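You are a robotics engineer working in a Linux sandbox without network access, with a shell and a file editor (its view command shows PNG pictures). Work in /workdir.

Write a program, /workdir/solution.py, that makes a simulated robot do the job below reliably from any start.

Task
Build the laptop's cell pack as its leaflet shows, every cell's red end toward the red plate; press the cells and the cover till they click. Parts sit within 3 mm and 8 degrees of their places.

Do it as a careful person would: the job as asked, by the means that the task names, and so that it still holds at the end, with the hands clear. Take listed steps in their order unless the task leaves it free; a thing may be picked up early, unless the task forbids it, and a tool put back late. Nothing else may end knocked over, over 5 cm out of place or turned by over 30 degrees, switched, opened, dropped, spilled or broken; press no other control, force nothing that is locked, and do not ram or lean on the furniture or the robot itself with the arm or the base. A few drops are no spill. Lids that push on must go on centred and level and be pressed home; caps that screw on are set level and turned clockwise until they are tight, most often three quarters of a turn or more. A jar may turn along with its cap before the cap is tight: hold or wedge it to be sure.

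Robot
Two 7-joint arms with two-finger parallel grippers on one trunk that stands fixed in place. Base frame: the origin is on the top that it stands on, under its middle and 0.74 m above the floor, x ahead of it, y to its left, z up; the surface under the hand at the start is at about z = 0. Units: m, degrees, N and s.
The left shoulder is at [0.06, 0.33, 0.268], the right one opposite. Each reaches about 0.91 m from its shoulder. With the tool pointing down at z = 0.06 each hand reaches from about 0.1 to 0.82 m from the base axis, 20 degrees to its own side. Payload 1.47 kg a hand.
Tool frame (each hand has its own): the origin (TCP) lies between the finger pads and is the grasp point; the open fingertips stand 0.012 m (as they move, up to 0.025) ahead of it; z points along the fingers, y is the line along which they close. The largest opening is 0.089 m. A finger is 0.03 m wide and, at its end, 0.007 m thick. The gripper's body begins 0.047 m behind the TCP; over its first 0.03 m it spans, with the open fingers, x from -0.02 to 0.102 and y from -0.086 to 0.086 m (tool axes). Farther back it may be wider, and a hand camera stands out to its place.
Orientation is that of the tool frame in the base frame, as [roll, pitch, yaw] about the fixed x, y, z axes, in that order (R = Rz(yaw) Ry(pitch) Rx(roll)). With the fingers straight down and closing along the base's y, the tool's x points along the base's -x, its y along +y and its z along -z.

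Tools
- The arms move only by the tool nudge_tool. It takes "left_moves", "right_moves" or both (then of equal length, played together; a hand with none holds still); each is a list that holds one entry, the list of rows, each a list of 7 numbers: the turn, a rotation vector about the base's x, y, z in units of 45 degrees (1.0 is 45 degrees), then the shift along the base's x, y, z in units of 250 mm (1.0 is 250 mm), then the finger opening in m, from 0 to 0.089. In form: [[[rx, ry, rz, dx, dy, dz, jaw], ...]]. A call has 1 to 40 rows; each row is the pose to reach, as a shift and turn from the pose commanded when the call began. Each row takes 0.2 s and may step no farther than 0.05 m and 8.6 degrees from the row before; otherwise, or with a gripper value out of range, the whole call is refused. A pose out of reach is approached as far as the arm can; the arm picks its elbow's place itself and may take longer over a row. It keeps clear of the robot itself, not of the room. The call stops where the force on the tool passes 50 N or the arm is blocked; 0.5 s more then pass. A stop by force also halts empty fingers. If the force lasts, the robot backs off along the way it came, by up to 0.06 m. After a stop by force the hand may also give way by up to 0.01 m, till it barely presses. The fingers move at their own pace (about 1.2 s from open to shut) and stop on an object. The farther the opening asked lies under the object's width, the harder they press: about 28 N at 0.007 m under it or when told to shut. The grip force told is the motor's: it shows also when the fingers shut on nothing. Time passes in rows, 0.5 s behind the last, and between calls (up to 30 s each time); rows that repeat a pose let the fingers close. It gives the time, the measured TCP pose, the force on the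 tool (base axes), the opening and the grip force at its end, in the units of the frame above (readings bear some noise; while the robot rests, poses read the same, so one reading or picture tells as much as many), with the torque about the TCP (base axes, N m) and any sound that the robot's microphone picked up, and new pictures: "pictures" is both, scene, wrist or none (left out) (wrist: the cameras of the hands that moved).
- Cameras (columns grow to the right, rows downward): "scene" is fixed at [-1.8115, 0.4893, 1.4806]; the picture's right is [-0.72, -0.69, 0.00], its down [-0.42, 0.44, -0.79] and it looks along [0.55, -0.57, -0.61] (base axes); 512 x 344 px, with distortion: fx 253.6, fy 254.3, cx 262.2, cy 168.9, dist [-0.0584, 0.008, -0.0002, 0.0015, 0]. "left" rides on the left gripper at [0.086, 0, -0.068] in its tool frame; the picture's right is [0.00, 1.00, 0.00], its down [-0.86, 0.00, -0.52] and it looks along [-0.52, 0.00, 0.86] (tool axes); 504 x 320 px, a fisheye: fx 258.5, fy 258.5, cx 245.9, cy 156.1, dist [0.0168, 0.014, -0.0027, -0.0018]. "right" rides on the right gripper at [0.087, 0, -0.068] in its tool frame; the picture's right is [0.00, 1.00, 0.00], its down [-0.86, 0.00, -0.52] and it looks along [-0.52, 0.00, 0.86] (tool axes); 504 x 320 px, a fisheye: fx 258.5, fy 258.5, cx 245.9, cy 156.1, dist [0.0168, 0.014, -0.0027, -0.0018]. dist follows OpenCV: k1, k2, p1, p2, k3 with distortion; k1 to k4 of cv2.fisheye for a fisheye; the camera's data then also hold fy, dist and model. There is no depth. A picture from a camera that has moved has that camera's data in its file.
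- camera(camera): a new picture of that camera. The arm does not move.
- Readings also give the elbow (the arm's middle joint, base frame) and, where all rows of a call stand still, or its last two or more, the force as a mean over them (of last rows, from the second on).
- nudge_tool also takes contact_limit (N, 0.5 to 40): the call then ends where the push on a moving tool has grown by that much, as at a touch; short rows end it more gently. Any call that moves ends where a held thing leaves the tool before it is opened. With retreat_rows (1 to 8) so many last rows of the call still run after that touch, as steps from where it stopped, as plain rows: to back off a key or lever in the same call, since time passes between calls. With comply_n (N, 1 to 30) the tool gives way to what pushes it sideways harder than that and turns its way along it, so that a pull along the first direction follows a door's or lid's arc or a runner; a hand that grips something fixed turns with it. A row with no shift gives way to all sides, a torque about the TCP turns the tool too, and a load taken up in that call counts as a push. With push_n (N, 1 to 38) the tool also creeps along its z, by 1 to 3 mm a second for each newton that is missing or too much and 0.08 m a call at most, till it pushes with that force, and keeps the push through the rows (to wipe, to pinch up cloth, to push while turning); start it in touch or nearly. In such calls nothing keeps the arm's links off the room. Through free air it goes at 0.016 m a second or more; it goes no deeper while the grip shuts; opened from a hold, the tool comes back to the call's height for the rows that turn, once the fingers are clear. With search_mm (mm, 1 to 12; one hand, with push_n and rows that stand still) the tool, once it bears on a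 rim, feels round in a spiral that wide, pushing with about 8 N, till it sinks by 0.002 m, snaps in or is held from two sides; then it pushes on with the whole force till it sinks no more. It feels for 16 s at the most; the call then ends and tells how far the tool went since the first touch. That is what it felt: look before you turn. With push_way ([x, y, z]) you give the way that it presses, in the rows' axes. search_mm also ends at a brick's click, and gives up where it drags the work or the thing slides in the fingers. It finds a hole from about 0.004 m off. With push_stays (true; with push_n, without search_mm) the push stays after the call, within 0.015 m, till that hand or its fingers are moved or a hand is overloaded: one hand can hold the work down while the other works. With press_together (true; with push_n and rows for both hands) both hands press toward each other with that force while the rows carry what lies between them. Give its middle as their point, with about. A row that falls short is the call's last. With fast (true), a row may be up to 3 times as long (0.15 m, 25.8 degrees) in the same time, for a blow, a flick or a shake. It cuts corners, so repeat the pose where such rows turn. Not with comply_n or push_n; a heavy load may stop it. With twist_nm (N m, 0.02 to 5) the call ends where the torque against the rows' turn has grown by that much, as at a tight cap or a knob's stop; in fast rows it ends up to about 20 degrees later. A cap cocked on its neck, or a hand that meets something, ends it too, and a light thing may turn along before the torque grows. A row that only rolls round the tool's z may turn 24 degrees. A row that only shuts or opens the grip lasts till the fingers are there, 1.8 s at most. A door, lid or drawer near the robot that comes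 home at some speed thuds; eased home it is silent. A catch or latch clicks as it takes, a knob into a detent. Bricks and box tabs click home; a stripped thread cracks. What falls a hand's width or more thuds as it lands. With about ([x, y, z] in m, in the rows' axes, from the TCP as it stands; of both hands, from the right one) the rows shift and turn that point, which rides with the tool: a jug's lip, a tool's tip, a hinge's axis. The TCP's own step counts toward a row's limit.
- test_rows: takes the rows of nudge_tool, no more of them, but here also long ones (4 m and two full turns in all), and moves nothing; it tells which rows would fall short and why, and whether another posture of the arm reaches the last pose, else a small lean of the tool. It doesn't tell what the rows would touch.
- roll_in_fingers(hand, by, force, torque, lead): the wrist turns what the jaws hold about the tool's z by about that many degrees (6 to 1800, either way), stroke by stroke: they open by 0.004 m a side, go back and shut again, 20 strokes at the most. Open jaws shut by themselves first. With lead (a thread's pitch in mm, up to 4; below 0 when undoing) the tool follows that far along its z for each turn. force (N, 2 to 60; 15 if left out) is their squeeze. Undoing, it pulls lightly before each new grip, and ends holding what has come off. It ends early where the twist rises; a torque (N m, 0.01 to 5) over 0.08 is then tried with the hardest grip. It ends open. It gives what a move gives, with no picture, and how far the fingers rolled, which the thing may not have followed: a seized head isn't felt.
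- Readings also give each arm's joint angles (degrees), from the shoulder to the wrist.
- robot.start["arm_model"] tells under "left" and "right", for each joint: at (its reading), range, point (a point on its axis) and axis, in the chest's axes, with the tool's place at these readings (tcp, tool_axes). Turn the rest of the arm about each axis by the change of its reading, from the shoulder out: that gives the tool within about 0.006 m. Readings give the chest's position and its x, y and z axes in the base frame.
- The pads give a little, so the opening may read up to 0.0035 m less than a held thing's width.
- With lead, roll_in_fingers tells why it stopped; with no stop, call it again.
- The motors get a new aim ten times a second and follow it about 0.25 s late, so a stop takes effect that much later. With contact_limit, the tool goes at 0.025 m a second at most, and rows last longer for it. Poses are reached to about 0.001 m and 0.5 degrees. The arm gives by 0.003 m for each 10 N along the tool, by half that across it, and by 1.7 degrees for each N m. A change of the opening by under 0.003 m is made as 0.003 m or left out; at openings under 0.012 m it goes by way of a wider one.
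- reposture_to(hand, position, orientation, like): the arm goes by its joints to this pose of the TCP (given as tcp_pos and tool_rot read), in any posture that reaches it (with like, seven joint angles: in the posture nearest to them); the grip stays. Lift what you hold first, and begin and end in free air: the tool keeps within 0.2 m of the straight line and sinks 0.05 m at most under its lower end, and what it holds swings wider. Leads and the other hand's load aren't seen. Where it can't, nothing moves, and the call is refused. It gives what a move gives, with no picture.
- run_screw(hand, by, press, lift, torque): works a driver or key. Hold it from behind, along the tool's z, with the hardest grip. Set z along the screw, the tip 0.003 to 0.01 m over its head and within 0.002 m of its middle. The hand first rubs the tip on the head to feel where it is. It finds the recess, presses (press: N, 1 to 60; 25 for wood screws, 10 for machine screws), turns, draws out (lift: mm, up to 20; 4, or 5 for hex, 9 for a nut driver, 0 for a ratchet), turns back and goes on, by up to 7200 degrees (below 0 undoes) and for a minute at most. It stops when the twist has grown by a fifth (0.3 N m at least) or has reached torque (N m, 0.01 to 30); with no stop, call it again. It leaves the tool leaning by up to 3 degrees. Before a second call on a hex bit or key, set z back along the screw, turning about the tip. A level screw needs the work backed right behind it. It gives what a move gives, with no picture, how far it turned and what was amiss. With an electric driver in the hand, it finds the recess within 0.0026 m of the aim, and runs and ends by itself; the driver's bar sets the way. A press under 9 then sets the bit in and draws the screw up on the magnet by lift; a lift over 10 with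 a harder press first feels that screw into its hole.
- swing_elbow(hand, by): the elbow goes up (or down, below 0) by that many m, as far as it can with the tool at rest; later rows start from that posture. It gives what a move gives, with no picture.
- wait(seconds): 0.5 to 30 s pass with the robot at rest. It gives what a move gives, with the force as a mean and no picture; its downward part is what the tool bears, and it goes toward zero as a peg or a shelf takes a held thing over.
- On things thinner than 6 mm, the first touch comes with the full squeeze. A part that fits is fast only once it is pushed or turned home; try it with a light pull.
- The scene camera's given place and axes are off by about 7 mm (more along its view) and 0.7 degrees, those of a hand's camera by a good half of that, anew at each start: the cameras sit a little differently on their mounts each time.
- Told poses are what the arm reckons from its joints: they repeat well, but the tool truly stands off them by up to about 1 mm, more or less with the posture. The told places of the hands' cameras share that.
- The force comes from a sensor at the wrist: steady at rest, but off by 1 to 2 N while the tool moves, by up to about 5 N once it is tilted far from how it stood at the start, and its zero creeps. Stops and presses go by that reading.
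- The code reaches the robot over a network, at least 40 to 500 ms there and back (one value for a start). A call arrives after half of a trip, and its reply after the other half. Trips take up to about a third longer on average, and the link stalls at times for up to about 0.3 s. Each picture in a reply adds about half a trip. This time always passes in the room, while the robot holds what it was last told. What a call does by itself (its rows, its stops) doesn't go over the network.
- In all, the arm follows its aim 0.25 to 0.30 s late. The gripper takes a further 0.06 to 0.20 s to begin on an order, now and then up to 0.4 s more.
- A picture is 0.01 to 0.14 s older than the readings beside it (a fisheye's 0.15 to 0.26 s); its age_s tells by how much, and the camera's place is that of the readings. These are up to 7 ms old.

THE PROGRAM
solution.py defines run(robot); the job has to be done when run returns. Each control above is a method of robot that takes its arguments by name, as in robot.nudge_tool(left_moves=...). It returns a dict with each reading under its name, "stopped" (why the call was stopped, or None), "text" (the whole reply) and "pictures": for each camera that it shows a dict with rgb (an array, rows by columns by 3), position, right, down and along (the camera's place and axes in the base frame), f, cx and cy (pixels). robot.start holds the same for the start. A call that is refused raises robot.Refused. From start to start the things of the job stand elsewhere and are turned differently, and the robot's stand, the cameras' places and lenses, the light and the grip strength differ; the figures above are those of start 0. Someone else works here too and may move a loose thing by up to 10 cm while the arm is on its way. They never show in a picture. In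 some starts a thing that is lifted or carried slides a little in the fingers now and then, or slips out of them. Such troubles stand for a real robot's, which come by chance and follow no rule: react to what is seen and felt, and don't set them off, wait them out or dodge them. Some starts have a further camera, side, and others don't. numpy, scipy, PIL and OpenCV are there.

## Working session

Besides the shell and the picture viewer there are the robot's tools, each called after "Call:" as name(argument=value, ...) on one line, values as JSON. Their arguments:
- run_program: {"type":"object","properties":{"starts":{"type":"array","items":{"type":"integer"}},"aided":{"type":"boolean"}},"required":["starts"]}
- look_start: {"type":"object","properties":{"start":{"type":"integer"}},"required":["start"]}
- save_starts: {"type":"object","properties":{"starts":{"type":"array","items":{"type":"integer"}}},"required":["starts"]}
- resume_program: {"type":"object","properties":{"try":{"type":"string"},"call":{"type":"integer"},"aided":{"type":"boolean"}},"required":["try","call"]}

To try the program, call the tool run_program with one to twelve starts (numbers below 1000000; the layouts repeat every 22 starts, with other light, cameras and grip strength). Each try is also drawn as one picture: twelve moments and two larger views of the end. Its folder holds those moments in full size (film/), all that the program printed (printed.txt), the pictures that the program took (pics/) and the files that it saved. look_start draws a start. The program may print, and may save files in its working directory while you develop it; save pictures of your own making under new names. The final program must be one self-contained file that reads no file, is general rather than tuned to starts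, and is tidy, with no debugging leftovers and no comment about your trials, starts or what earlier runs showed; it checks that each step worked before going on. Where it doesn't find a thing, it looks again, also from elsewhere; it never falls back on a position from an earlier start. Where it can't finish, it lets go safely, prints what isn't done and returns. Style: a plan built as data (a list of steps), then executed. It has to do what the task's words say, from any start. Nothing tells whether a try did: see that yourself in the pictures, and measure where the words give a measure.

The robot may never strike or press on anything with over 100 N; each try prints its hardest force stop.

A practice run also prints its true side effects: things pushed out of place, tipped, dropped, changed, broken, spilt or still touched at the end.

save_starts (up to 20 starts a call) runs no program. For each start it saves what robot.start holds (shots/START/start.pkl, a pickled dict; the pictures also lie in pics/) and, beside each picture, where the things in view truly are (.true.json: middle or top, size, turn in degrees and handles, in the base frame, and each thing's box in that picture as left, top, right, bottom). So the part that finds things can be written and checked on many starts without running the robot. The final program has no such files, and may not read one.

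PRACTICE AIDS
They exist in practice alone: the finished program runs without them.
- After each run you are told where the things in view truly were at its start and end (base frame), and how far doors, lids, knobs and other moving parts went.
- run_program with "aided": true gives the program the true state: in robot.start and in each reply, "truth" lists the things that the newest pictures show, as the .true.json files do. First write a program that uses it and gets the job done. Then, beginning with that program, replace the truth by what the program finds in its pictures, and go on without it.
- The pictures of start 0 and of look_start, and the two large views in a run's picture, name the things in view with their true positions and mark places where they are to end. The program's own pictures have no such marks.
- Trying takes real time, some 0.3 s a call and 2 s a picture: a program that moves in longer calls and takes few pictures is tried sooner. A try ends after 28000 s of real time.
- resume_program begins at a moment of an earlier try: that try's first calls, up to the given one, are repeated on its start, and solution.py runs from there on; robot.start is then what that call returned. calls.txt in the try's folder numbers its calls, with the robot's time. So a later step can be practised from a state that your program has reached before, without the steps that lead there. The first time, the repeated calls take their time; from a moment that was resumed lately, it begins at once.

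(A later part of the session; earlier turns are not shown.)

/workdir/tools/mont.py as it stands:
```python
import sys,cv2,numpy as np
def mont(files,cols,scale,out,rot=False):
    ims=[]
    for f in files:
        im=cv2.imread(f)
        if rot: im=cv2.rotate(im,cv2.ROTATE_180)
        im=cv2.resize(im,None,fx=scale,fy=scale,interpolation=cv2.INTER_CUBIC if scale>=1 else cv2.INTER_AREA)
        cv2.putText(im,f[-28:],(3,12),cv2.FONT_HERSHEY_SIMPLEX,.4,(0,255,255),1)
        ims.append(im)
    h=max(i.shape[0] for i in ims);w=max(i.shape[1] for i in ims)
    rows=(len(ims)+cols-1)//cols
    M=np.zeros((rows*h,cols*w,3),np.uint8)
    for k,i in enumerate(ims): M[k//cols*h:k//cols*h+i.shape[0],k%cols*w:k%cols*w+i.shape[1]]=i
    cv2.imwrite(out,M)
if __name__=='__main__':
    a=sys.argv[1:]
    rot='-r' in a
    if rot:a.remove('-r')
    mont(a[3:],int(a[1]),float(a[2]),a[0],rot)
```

View /workdir/tmp/m.png

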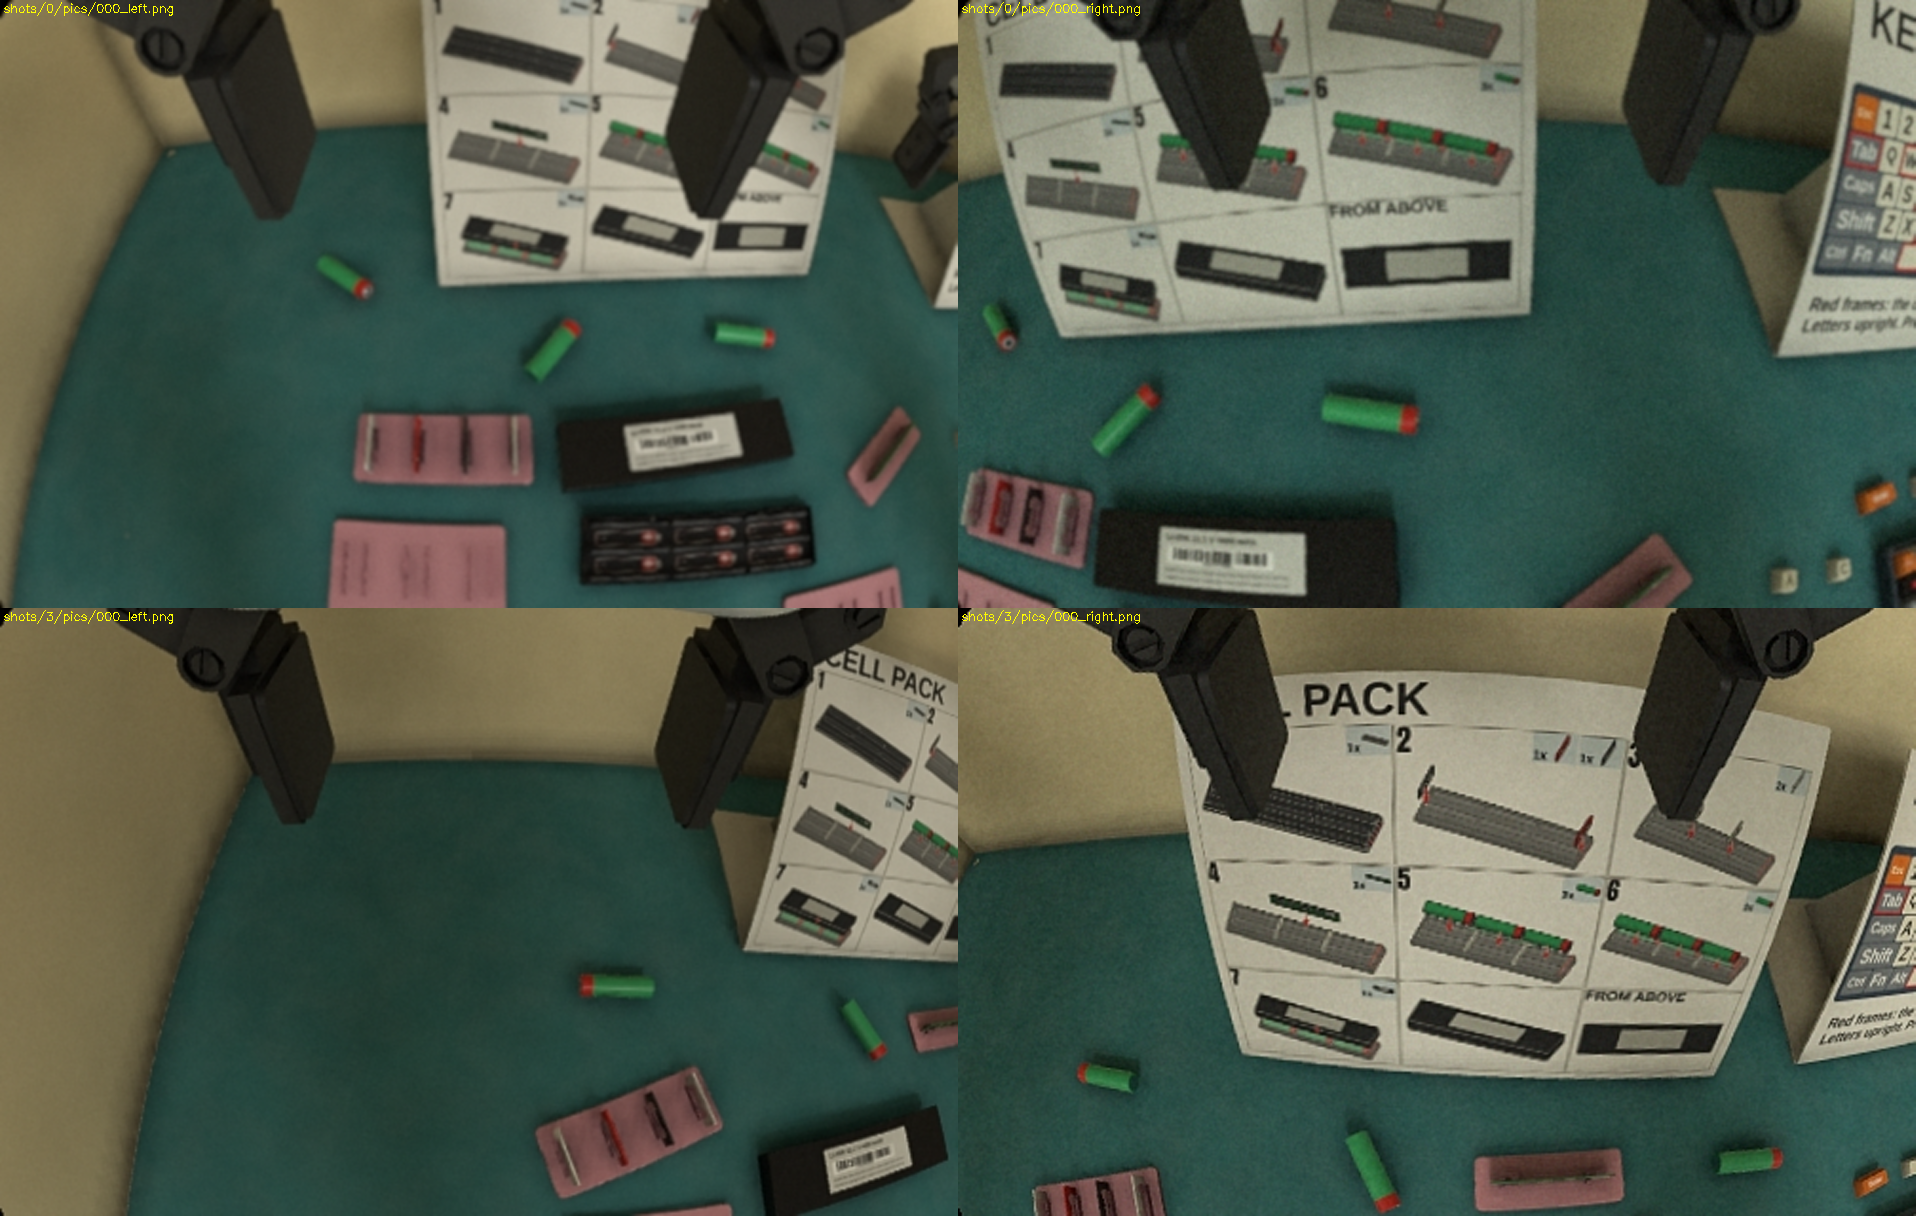

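Call:
look_start(start=1)

```text
time_s: 0.0
left_tcp_pos: [0.418, 0.1988, 0.2462]
left_tool_rot: [180.0, 0.0, 180.0]
left_force: [0.0, 0.0, 0.0]
left_moment: [0.0, 0.0, 0.0]
left_finger_gap: 0.0888
left_grasp_force: 0.1
left_joint angles: [37.6, -18.4, -15.8, 131.8, -5.4, 66.0, -155.2]
left_elbow: [0.0339, 0.368, 0.562]
right_tcp_pos: [0.3751, -0.1123, 0.3171]
right_tool_rot: [-180.0, 0.0, 180.0]
right_force: [0.0, 0.0, 0.0]
right_moment: [0.0, 0.0, 0.0]
right_finger_gap: 0.0888
right_grasp_force: 0.0
right_joint angles: [48.2, -19.1, -11.5, 121.2, -3.8, 77.6, -141.8]
right_elbow: [0.036, -0.372, 0.5619]
chest position: [-0.0, 0.0, 0.2681]
chest axes: [[1.0, 0.0, 0.0], [0.0, 1.0, 0.0], [0.0, 0.0, 1.0]]
pictures: runs/003_start1/pics/000_scene.png, runs/003_start1/pics/000_right.png, runs/003_start1/pics/000_left.png, runs/003_start1/pics/000_side.png
```

```bash
cd /workdir; python3 tools/mont.py tmp/m.png 3 1.25 shots/{1,2,4,5,8,9,11,13,14}/pics/000_side.png; python3 tools/mont.py tmp/m2.png 3 1.25 shots/{1,2,4,5,8,9,11,13,14}/pics/000_scene.png 2>&1 | tail -1;  python3 tools/mont.py tmp/m.png 3 1.25 shots/{1,2,4,8,9,11,13,14,17}/pics/000_side.png
```

```text
[ WARN:0@0.047] global loadsave.cpp:275 findDecoder imread_('shots/5/pics/000_side.png'): can't open/read file: check file path/integrity
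Traceback (most recent call last):
  File "/workdir/tools/mont.py", line 19, in <module>
    mont(a[3:],int(a[1]),float(a[2]),a[0],rot)
    ~~~~^^^^^^^^^^^^^^^^^^^^^^^^^^^^^^^^^^^^^^
  File "/workdir/tools/mont.py", line 7, in mont
    im=cv2.resize(im,None,fx=scale,fy=scale,interpolation=cv2.INTER_CUBIC if scale>=1 else cv2.INTER_AREA)
cv2.error: OpenCV(4.12.0) /io/opencv/modules/imgproc/src/resize.cpp:4208: error: (-215:Assertion failed) !ssize.empty() in function 'resize'
```

View /workdir/tmp/m.png

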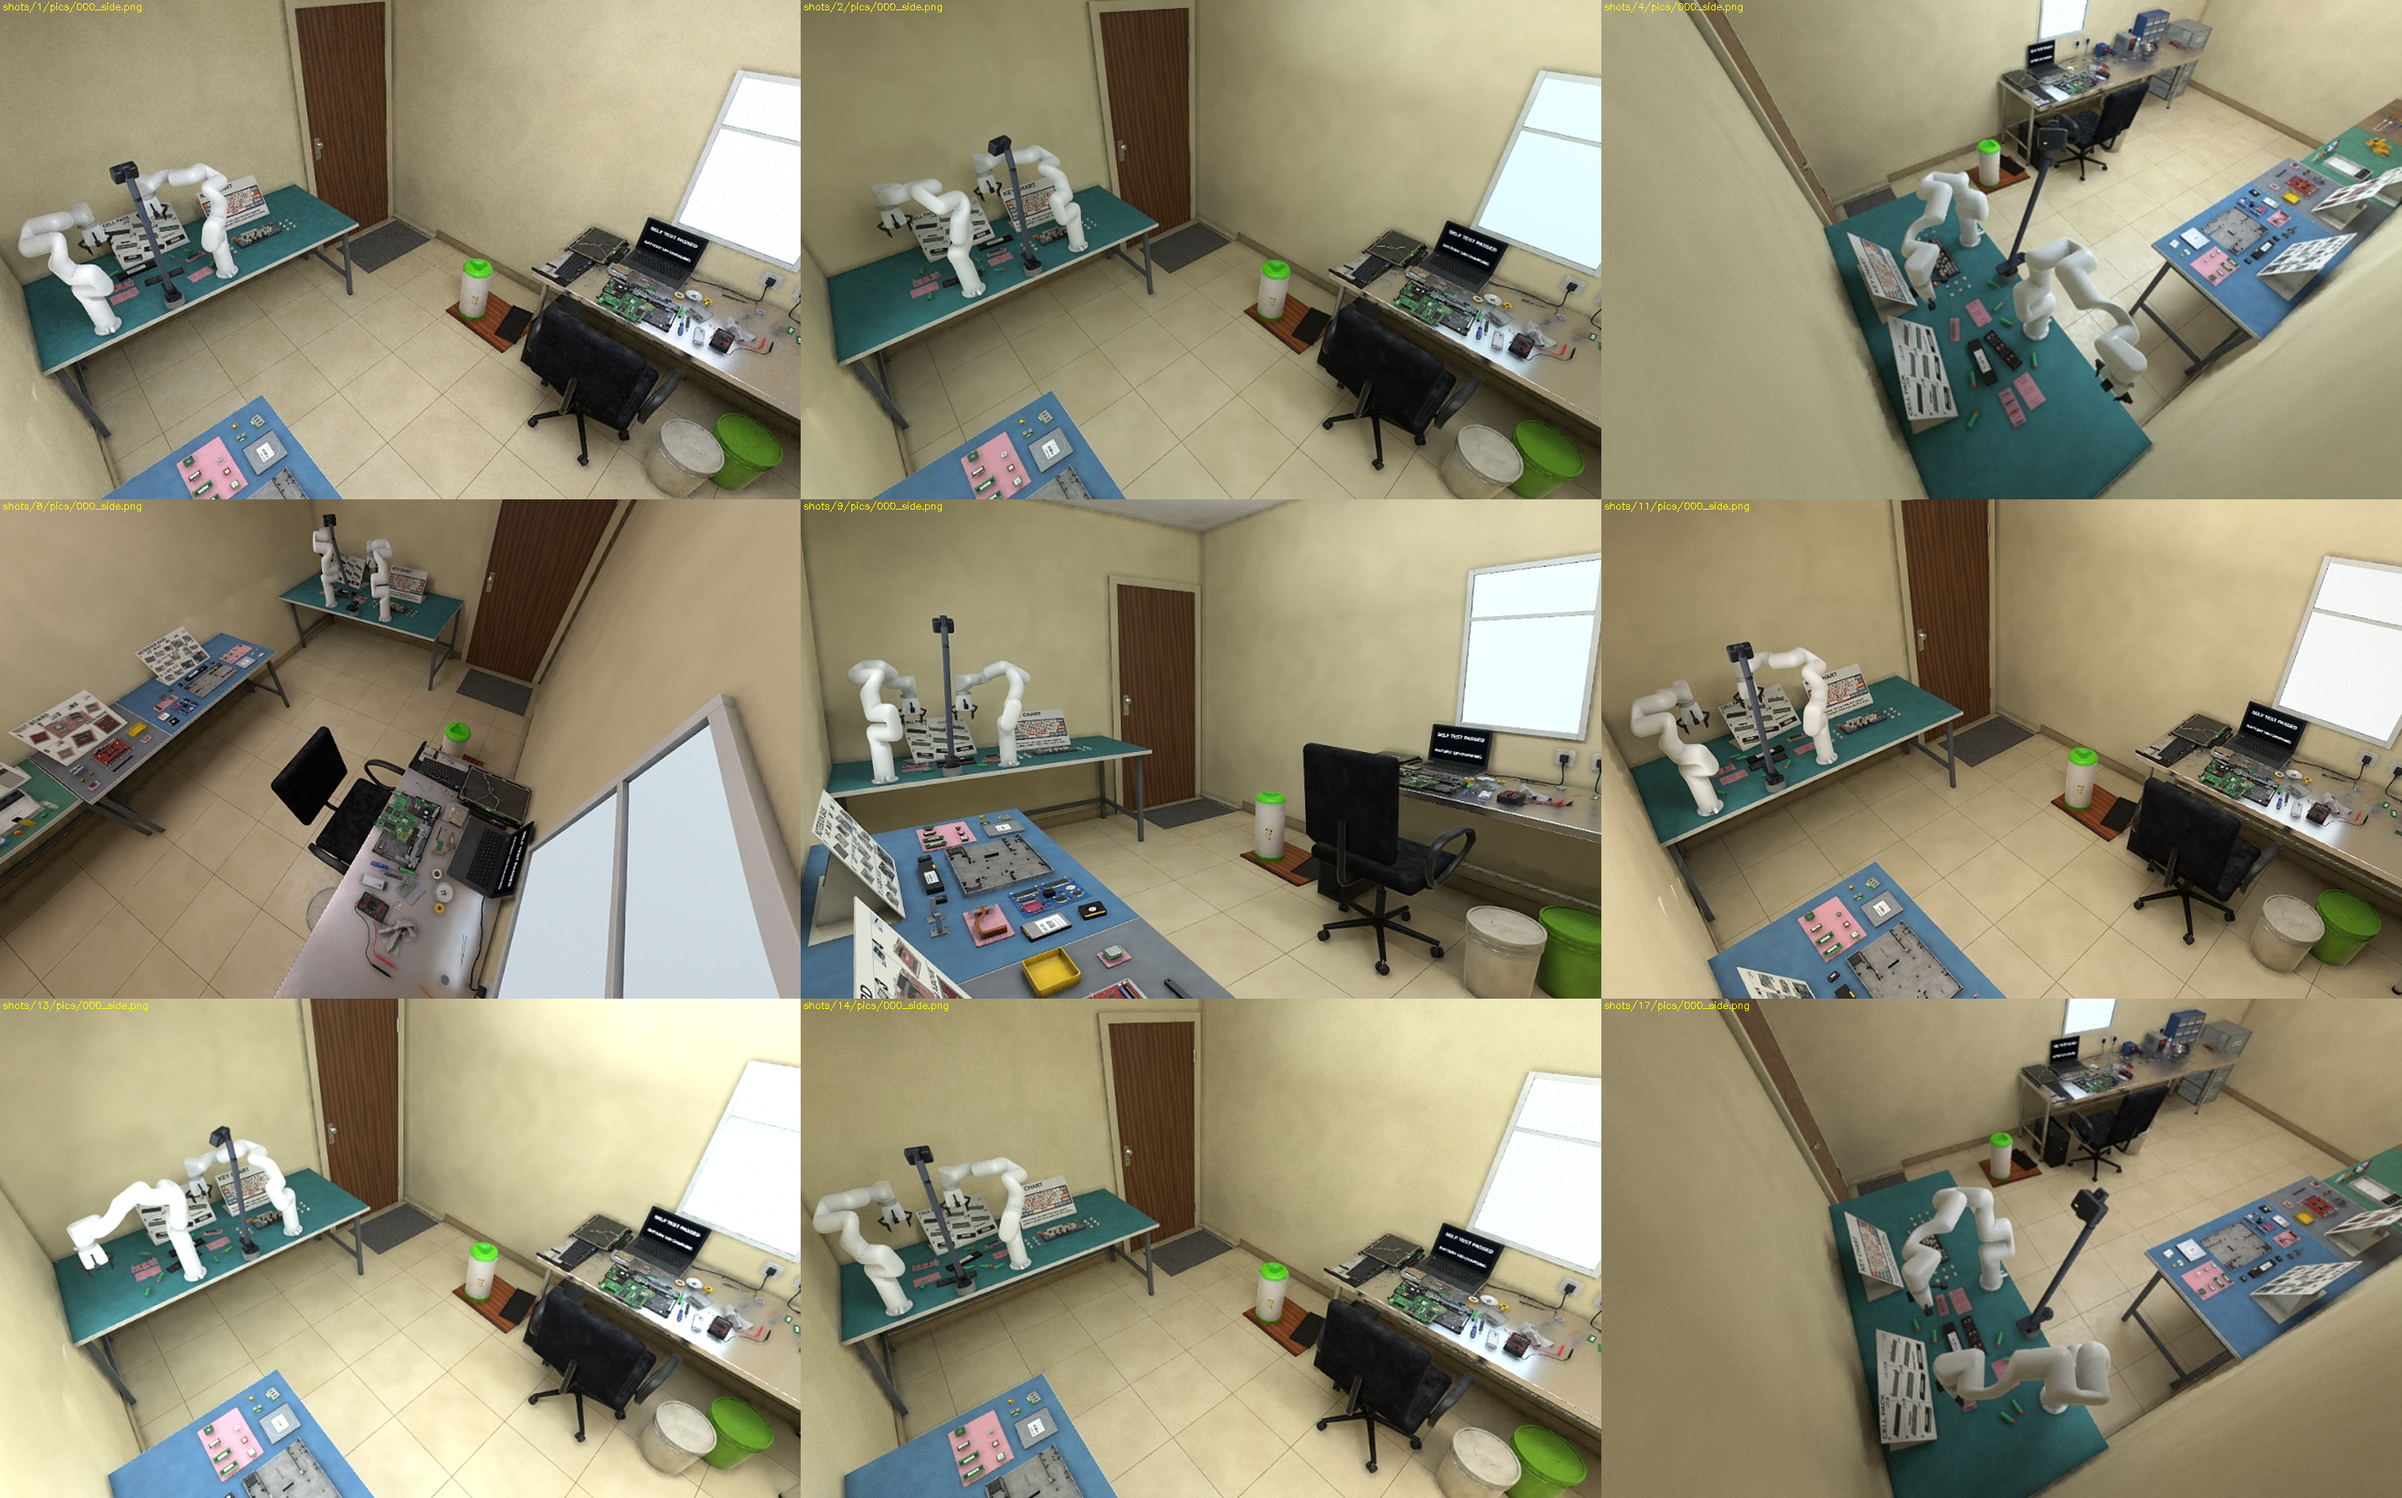

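```bash
cd /workdir; ls runs runs/*; python3 tools/mont.py tmp/m.png 2 1.9 runs/003_start1/pics/000_{left,right}.png shots/1/pics/000_{left,right}.png
```

```text
runs:
003_start1

runs/003_start1:
pics
```

View /workdir/tmp/m.png

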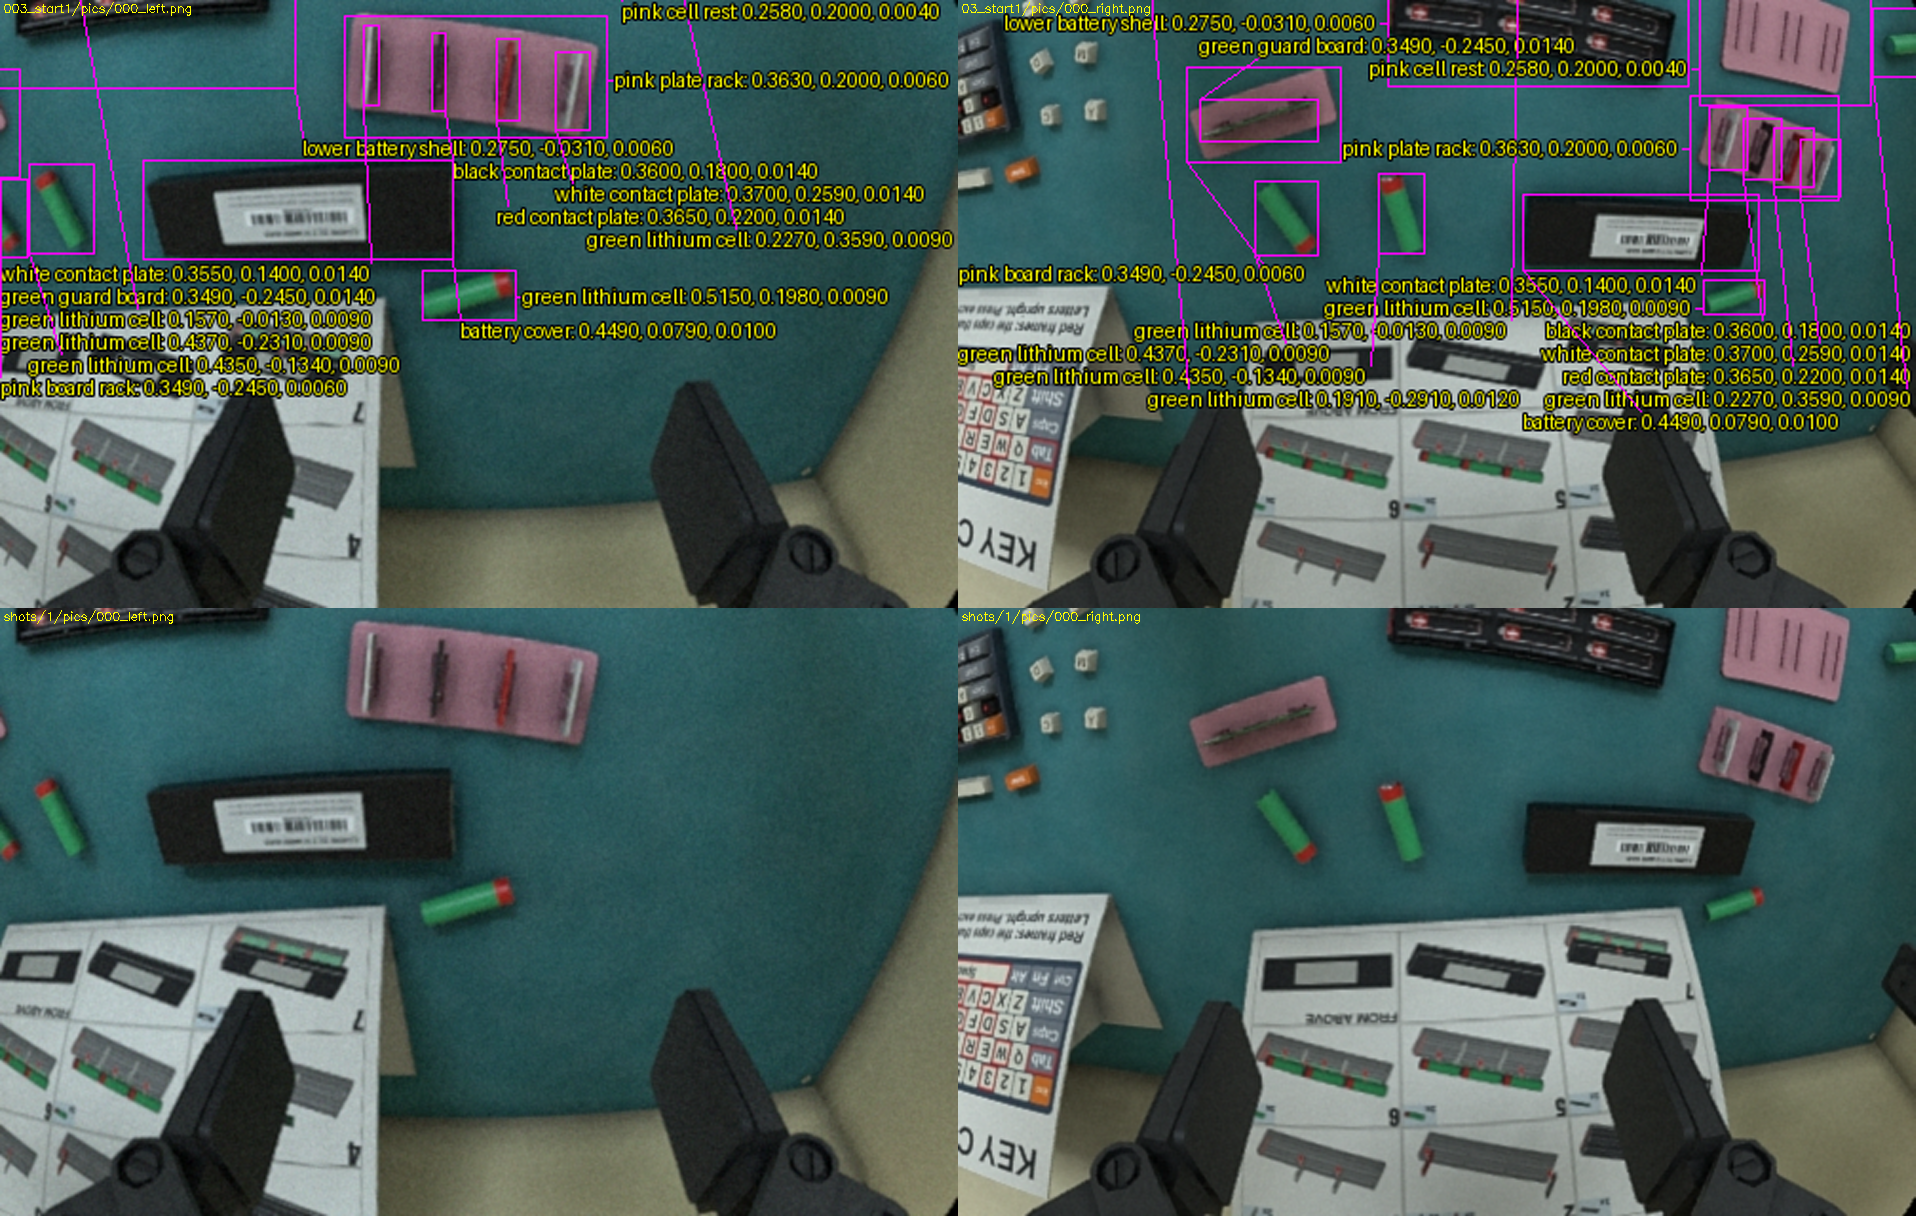

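```bash
cd /workdir; mkdir -p dev; cat > dev/base0.py <<'E'
import numpy as np, cv2, pickle
from scipy.spatial.transform import Rotation as Rot
def down(yaw, pitch=0.0):
    return Rot.from_euler('z', yaw, degrees=True) * Rot.from_euler('y', -pitch, degrees=True) * Rot.from_euler('y', 180, degrees=True)
class Bot:
    def __init__(s, robot):
        s.r = robot; s.last = robot.start; s.jaw = {h: s.last[h+'_finger_gap'] for h in ('left','right')}; s.shots=[]
    def pose(s, h):
        return np.array(s.last[h+'_tcp_pos']), Rot.from_euler('xyz', s.last[h+'_tool_rot'], degrees=True)
    def move(s, h, p=None, R=None, jaw=None, step=0.045, hold=0, **kw):
        p0, R0 = s.pose(h)
        p = p0 if p is None else np.array(p, float); R = R0 if R is None else R
        if jaw is not None: s.jaw[h] = jaw
        rv = (R*R0.inv()).as_rotvec(degrees=True); d = p-p0
        n = max(1, int(np.ceil(max(np.linalg.norm(d)/step, np.linalg.norm(rv)/8))))
        rows = [[*(rv*k/n/45), *(d*k/n/.25), min(s.jaw[h],0.089)] for k in range(1, n+1)]
        rows += [rows[-1]]*hold
        rows=[[float(v) for v in r] for r in rows]
        s.last = s.r.nudge_tool(**{h+'_moves':[rows]}, **kw)
        q,Q=s.pose(h)
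        print(h,'->',np.round(p,4),'err',np.round((q-p)*1e3,1),round((Q*R.inv()).magnitude()*57.3,1),'J',s.last[h+'_joint angles'],'F',s.last[h+'_force'],'gap',s.last[h+'_finger_gap'],s.last['stopped'])
        return s.last
    def snap(s, h, tag=''):
        r = s.r.camera(camera=h)
        pic = r['pictures'][h]
        s.shots.append(dict(tag=tag,hand=h,pic=pic,tcp=s.last[h+'_tcp_pos'],rot=s.last[h+'_tool_rot'],truth=r.get('truth')))
        return pic
    def save(s):
        pickle.dump(s.shots, open('shots.pkl','wb'))
def thing(truth, name):
    ts = truth['things'] if isinstance(truth, dict) else truth
    return [t for t in ts if name in t['name']]
E
cat dev/base0.py > solution.py; cat >> solution.py <<'E'
def run(robot):
    b = Bot(robot)
    print(robot.start['truth'])
    b.move('right', [0.35,-0.35,0.3])
    # leaflet
    b.move('left', [0.40,0.036,0.30], down(0,30)); b.snap('left','leaf')
    for y in (0.14,0.036,-0.07):
        b.move('left', [0.50,y,0.26], down(0,30)); b.snap('left','leaf')
    for y in (-0.07,0.036,0.14):
        b.move('left', [0.47,y,0.19], down(0,30)); b.snap('left','leaf')
    # shell
    b.move('left', [0.30,0.011,0.15], down(0,0)); b.snap('left','shell')
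    for y in (-0.07,0.011,0.09):
        b.move('left', [0.30,y,0.05], down(0,0)); b.snap('left','shell')
    b.move('left', [0.27,0.011,0.12], down(0,-25)); b.snap('left','shell')
    b.move('left', [0.27,0.011,0.05], down(0,-25)); b.snap('left','shell')
    b.move('left', [0.39,0.026,0.06], down(0,0)); b.snap('left','cover')
    b.move('left', [0.39,0.232,0.06], down(0,0)); b.snap('left','plates')
    b.move('left', [0.363,0.232,0.1], down(-90,0)); 
    b.move('left', [0.363,0.232,0.05], down(-90,0)); b.snap('left','plates')
    b.move('left', [0.27,0.08,0.1], down(-90,0)); 
    b.move('left', [0.27,0.08,0.04], down(-90,0)); b.snap('left','shell')
    b.move('left', [0.27,0.0,0.04], down(-90,0)); b.snap('left','shell')
    b.move('left', [0.27,-0.08,0.04], down(-90,0)); b.snap('left','shell')
    b.move('left', [0.3,0.25,0.25], down(0,0))
    b.move('right', [0.327,-0.215,0.15], down(32,0))
    b.move('right', [0.327,-0.215,0.05], down(32,0)); b.snap('right','board')
    b.move('right', [0.327,-0.215,0.2], down(32,0))
    print(b.last['text'])
    b.save()
E
```

```text
(no output)
```

Call:
run_program(starts=[0], aided=true)

```text
start 0: the program ran to its end; ended at 55 s after 46 calls; force stops 0; side effects: none; picture: runs/004_start0/film.png
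truly, at the start (base frame, m): lower battery shell middle [0.269, 0.011, 0.006], turned -93.0 degrees; black contact plate middle [0.363, 0.212, 0.014], turned -90.0 degrees; white contact plate middle [0.363, 0.292, 0.014], turned -90.0 degrees; white contact plate middle [0.363, 0.172, 0.014], turned -90.0 degrees; red contact plate middle [0.363, 0.252, 0.014], turned -90.0 degrees; green guard board middle [0.327, -0.215, 0.014], turned -58.0 degrees; green lithium cell middle [0.536, 0.34, 0.009], turned -125.0 degrees; green lithium cell middle [0.151, 0.108, 0.009], turned 179.0 degrees; green lithium cell middle [0.453, 0.134, 0.009], turned -39.0 degrees; green lithium cell middle [0.091, -0.215, 0.009], turned -35.0 degrees; green lithium cell middle [0.119, -0.254, 0.009], turned 2.0 degrees; green lithium cell middle [0.466, -0.062, 0.009], turned -98.0 degrees; battery cover middle [0.359, 0.026, 0.01], turned -87.0 degrees; battery leaflet middle [0.633, 0.036, 0.133], turned -87.0 degrees; pink board rack middle [0.327, -0.215, 0.006], turned -58.0 degrees; pink plate rack middle [0.363, 0.232, 0.006], turned -90.0 degrees
truly, at the end (base frame, m): lower battery shell middle [0.269, 0.011, 0.006], turned -93.0 degrees; black contact plate middle [0.363, 0.212, 0.014], turned -90.0 degrees; white contact plate middle [0.363, 0.292, 0.014], turned -90.0 degrees; white contact plate middle [0.363, 0.172, 0.014], turned -90.0 degrees; red contact plate middle [0.363, 0.252, 0.014], turned -90.0 degrees; green guard board middle [0.327, -0.215, 0.014], turned -58.0 degrees; green lithium cell middle [0.151, 0.108, 0.009], turned 179.0 degrees; green lithium cell middle [0.091, -0.215, 0.009], turned -35.0 degrees; green lithium cell middle [0.119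, -0.254, 0.009], turned 2.0 degrees; green lithium cell middle [0.466, -0.062, 0.009], turned -98.0 degrees; battery cover middle [0.359, 0.026, 0.01], turned -87.0 degrees; pink board rack middle [0.327, -0.215, 0.006], turned -58.0 degrees; letter y keycap middle [0.326, -0.352, 0.006], turned 80.0 degrees; letter m keycap middle [0.274, -0.352, 0.006], turned -105.0 degrees; pink cell rest middle [0.258, 0.25, 0.004], turned -90.0 degrees; pink plate rack middle [0.363, 0.232, 0.006], turned -90.0 degrees
0, 30.0, 57.0, -154.4] F [0.0, -0.3, 0.0] gap 0.0888 None
left -> [0.39  0.026 0.06 ] err [-0.9 -0.3 -0.4] 0.4 J [76.8, 14.6, -33.7, 132.8, 14.3, 35.6, -148.1] F [0.0, -0.3, 0.0] gap 0.0888 None
left -> [0.39  0.232 0.06 ] err [-0.2 -1.3  0.1] 0.4 J [61.0, -6.1, -45.6, 154.1, -8.6, 30.7, -156.7] F [0.1, -0.2, -0.2] gap 0.0888 None
left -> [0.363 0.232 0.1  ] err [ 4.1 -0.3 -7.7] 18.8 J [110.5, -115.3, -70.7, 149.0, -87.7, 121.4, -175.4] F [0.0, 0.4, -0.2] gap 0.0888 None
left -> [0.363 0.232 0.05 ] err [ 4.2 -0.5 42.4] 18.8 J [110.6, -115.6, -70.6, 148.9, -87.8, 121.7, -175.4] F [-0.1, -0.1, -0.1] gap 0.0888 None
left -> [0.27 0.08 0.1 ] err [-0.7 -0.7 -0.4] 0.3 J [137.5, -94.3, -74.1, 148.1, -78.5, 102.3, -163.7] F [0.0, 0.0, 0.0] gap 0.0888 None
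left -> [0.27 0.08 0.04] err [0.2 0.7 0.5] 0.5 J [134.2, -96.8, -85.4, 150.9, -89.5, 98.1, -165.5] F [0.1, -0.3, 0.1] gap 0.0888 None
left -> [0.27 0.   0.04] err [ 0.1 -1.1 -0.2] 0.3 J [153.2, -95.4, -85.4, 137.8, -90.3, 97.3, -159.0] F [0.0, -0.3, 0.0] gap 0.0888 None
left -> [ 0.27 -0.08  0.04] err [-0.4 -0.1  0.6] 0.3 J [169.2, -94.6, -85.0, 123.6, -91.1, 96.8, -157.2] F [0.0, -0.4, 0.0] gap 0.0888 None
left -> [0.3  0.25 0.25] err [ 0.1  1.3 -0.4] 0.5 J [109.7, -93.4, -43.0, 143.9, -51.0, 118.2, -97.8] F [0.0, -0.4, 0.0] gap 0.0888 None
right -> [ 0.327 -0.215  0.15 ] err [-0.2 -0.5  0.9] 0.2 J [57.7, -36.4, -34.6, 157.5, -23.8, 56.0, -169.5] F [-0.2, -0.2, -0.4] gap 0.0888 None
right -> [ 0.327 -0.215  0.05 ] err [-0.3 -0.1 -0.1] 0.2 J [62.6, -16.1, -44.7, 164.1, -22.9, 29.6, -172.6] F [0.2, -0.2, -0.4] gap 0.0888 None
right -> [ 0.327 -0.215  0.2  ] err [-0.2  0.   0.1] 0.2 J [57.8, -40.8, -30.7, 152.0, -21.6, 66.0, -169.3] F [0.3, -0.3, -0.1] gap 0.0888 None
time_s: 55.0
left_tcp_pos: [0.3007, 0.2506, 0.2496]
left_tool_rot: [-179.8, 0.1, 179.9]
left_force: [0.0, -0.2, 0.0]
left_moment: [0.01, 0.0, 0.0]
left_finger_gap: 0.0888
left_grasp_force: 0.0
left_joint angles: [109.9, -93.1, -43.2, 143.6, -51.0, 118.2, -97.7]
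left_elbow: [0.1942, 0.5951, 0.29]
right_tcp_pos: [0.3268, -0.215, 0.2001]
right_tool_rot: [-179.9, 0.2, -148.0]
right_force: [0.3, -0.3, -0.1]
right_moment: [0.05, 0.05, 0.01]
right_finger_gap: 0.0888
right_grasp_force: 0.0
right_joint angles: [57.8, -40.8, -30.7, 152.0, -21.6, 66.0, -169.3]
right_elbow: [-0.0012, -0.478, 0.5189]
right joints allow a turn about the tool's z of: [360.0, -50.0]
chest position: [0.0001, -0.0, 0.268]
chest axes: [[1.0, 0.0, 0.0], [0.0, 1.0, 0.0], [0.0, 0.0, 1.0]]
```

```bash
cd /workdir; ls runs/004_start0 runs/004_start0/*/; cat runs/004_start0/printed.txt | cut -c1-400 | head -20; cat runs/004_start0/calls.txt | head -5 | cut -c1-300; python3 tools/mont.py -r tmp/m.png 2 2 $(ls runs/004_start0/pics/*left.png | sed -n 2,7p)
```

```text
runs/004_start0:
calls.txt
film
film.png
pics
printed.txt
shots.pkl
solution.py

runs/004_start0/film/:
00_0s.png
01_7s.png
02_14s.png
03_19s.png
04_24s.png
05_30s.png
06_30s.png
07_38s.png
08_43s.png
09_48s.png
10_55s.png
11_55s.png

runs/004_start0/pics/:
000_left.json
000_left.png
000_right.json
000_right.png
000_scene.json
000_scene.png
003_left.json
003_left.png
006_left.json
006_left.png
008_left.json
008_left.png
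010_left.json
010_left.png
013_left.json
013_left.png
015_left.json
015_left.png
017_left.json
017_left.png
020_left.json
020_left.png
022_left.json
022_left.png
024_left.json
024_left.png
027_left.json
027_left.png
029_left.json
029_left.png
031_left.json
031_left.png
034_left.json
034_left.png
036_left.json
036_left.png
040_left.json
040_left.png
043_left.json
043_left.png
046_left.json
046_left.png
048_left.json
048_left.png
053_right.json
053_right.png
[{'name': 'lower battery shell', 'centre': [0.269, 0.011, 0.006], 'size': [0.218, 0.058, 0.012], 'yaw': -93.0, 'tilt': 0, 'foot_top_z': [0.0, 0.012]}, {'name': 'black contact plate', 'centre': [0.363, 0.212, 0.014], 'size': [0.003, 0.047, 0.018], 'yaw': -90.0, 'tilt': 0, 'foot_top_z': [0.005, 0.023]}, {'name': 'white contact plate', 'centre': [0.363, 0.292, 0.014], 'size': [0.003, 0.047, 0.018], '
right -> [ 0.35 -0.35  0.3 ] err [ 0.1  1.  -0.1] 0.0 J [26.6, -41.1, -21.9, 137.4, -14.3, 81.8, -168.2] F [-0.1, -0.2, -0.3] gap 0.0888 None
left -> [0.4   0.036 0.3  ] err [0.1 0.5 1. ] 0.5 J [61.4, -20.2, -10.1, 132.3, -33.9, 53.2, -111.3] F [-0.1, -0.3, 0.1] gap 0.0888 None
left -> [0.5  0.14 0.26] err [-0.2 -0.9 -0.3] 0.5 J [53.8, -17.3, -25.5, 137.1, -35.9, 36.1, -127.0] F [0.1, -0.2, -0.3] gap 0.0888 None
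left -> [0.5   0.036 0.26 ] err [-0.1  0.8 -0.4] 0.3 J [58.0, -4.6, -18.7, 125.2, -32.0, 39.5, -119.7] F [0.0, 0.1, -0.4] gap 0.0888 None
left -> [ 0.5  -0.07  0.26] err [0.2 0.  0.3] 0.6 J [61.2, 9.8, -13.3, 108.1, -29.2, 45.2, -113.7] F [-0.1, -0.1, -0.1] gap 0.0888 None
left -> [ 0.47 -0.07  0.19] err [-0.2 -0.7  0.1] 0.5 J [66.5, 11.4, -17.4, 117.5, -32.8, 36.1, -105.9] F [-0.2, -0.3, -0.2] gap 0.0888 None
left -> [0.47  0.036 0.19 ] err [-0.5  0.8 -0.6] 0.1 J [61.0, -2.7, -21.0, 134.5, -41.4, 30.6, -107.4] F [0.0, -0.1, -0.2] gap 0.0888 None
left -> [0.47 0.14 0.19] err [ 0.8 -0.6  0. ] 0.1 J [53.5, -15.0, -26.4, 146.4, -47.2, 26.9, -114.7] F [-0.1, -0.2, -0.2] gap 0.0888 None
left -> [0.3   0.011 0.15 ] err [-1.1  0.   0.6] 0.4 J [75.6, -7.7, -22.1, 138.4, -3.9, 49.2, -123.7] F [-0.2, -0.1, 0.1] gap 0.0888 None
left -> [ 0.3  -0.07  0.05] err [ 0.7 -0.1 -0.6] 0.2 J [78.7, 17.4, -19.6, 128.8, 9.9, 35.3, -128.2] F [0.2, 0.0, -0.2] gap 0.0888 None
left -> [0.3   0.011 0.05 ] err [-0.1  0.4  0.7] 0.3 J [75.5, 6.4, -22.0, 143.9, 5.0, 30.0, -130.6] F [-0.2, -0.3, -0.1] gap 0.0888 None
left -> [0.3  0.09 0.05] err [ 0.5  0.  -0.9] 0.4 J [70.0, -3.7, -25.7, 155.8, -3.2, 27.2, -132.8] F [-0.2, 0.0, 0.0] gap 0.0888 None
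left -> [0.27  0.011 0.12 ] err [-0.1  0.4 -0.4] 0.5 J [70.8, 6.0, -24.3, 128.9, 22.0, 65.7, -146.6] F [-0.2, -0.1, 0.1] gap 0.0888 None
left -> [0.27  0.011 0.05 ] err [1.3 0.2 0.8] 0.2 J [73.4, 15.6, -26.4, 131.0, 30.0, 57.0, -154.4] F [0.0, -0.3, 0.0] gap 0.0888 None
left -> [0.39  0.026 0.06 ] err [-0.9 -0.3 -0.4] 0.4 J [76.8, 14.6, -33.7, 132.8, 14.3, 35.6, -148.1] F [0.0, -0.3, 0.0] gap 0.0888 None
left -> [0.39  0.232 0.06 ] err [-0.2 -1.3  0.1] 0.4 J [61.0, -6.1, -45.6, 154.1, -8.6, 30.7, -156.7] F [0.1, -0.2, -0.2] gap 0.0888 None
left -> [0.363 0.232 0.1  ] err [ 4.1 -0.3 -7.7] 18.8 J [110.5, -115.3, -70.7, 149.0, -87.7, 121.4, -175.4] F [0.0, 0.4, -0.2] gap 0.0888 None
left -> [0.363 0.232 0.05 ] err [ 4.2 -0.5 42.4] 18.8 J [110.6, -115.6, -70.6, 148.9, -87.8, 121.7, -175.4] F [-0.1, -0.1, -0.1] gap 0.0888 None
left -> [0.27 0.08 0.1 ] err [-0.7 -0.7 -0.4] 0.3 J [137.5, -94.3, -74.1, 148.1, -78.5, 102.3, -163.7] F [0.0, 0.0, 0.0] gap 0.0888 None
1 2.7 s nudge_tool
2 4.2 s nudge_tool
3 4.5 s camera
4 6.9 s nudge_tool
5 7.2 s camera
```

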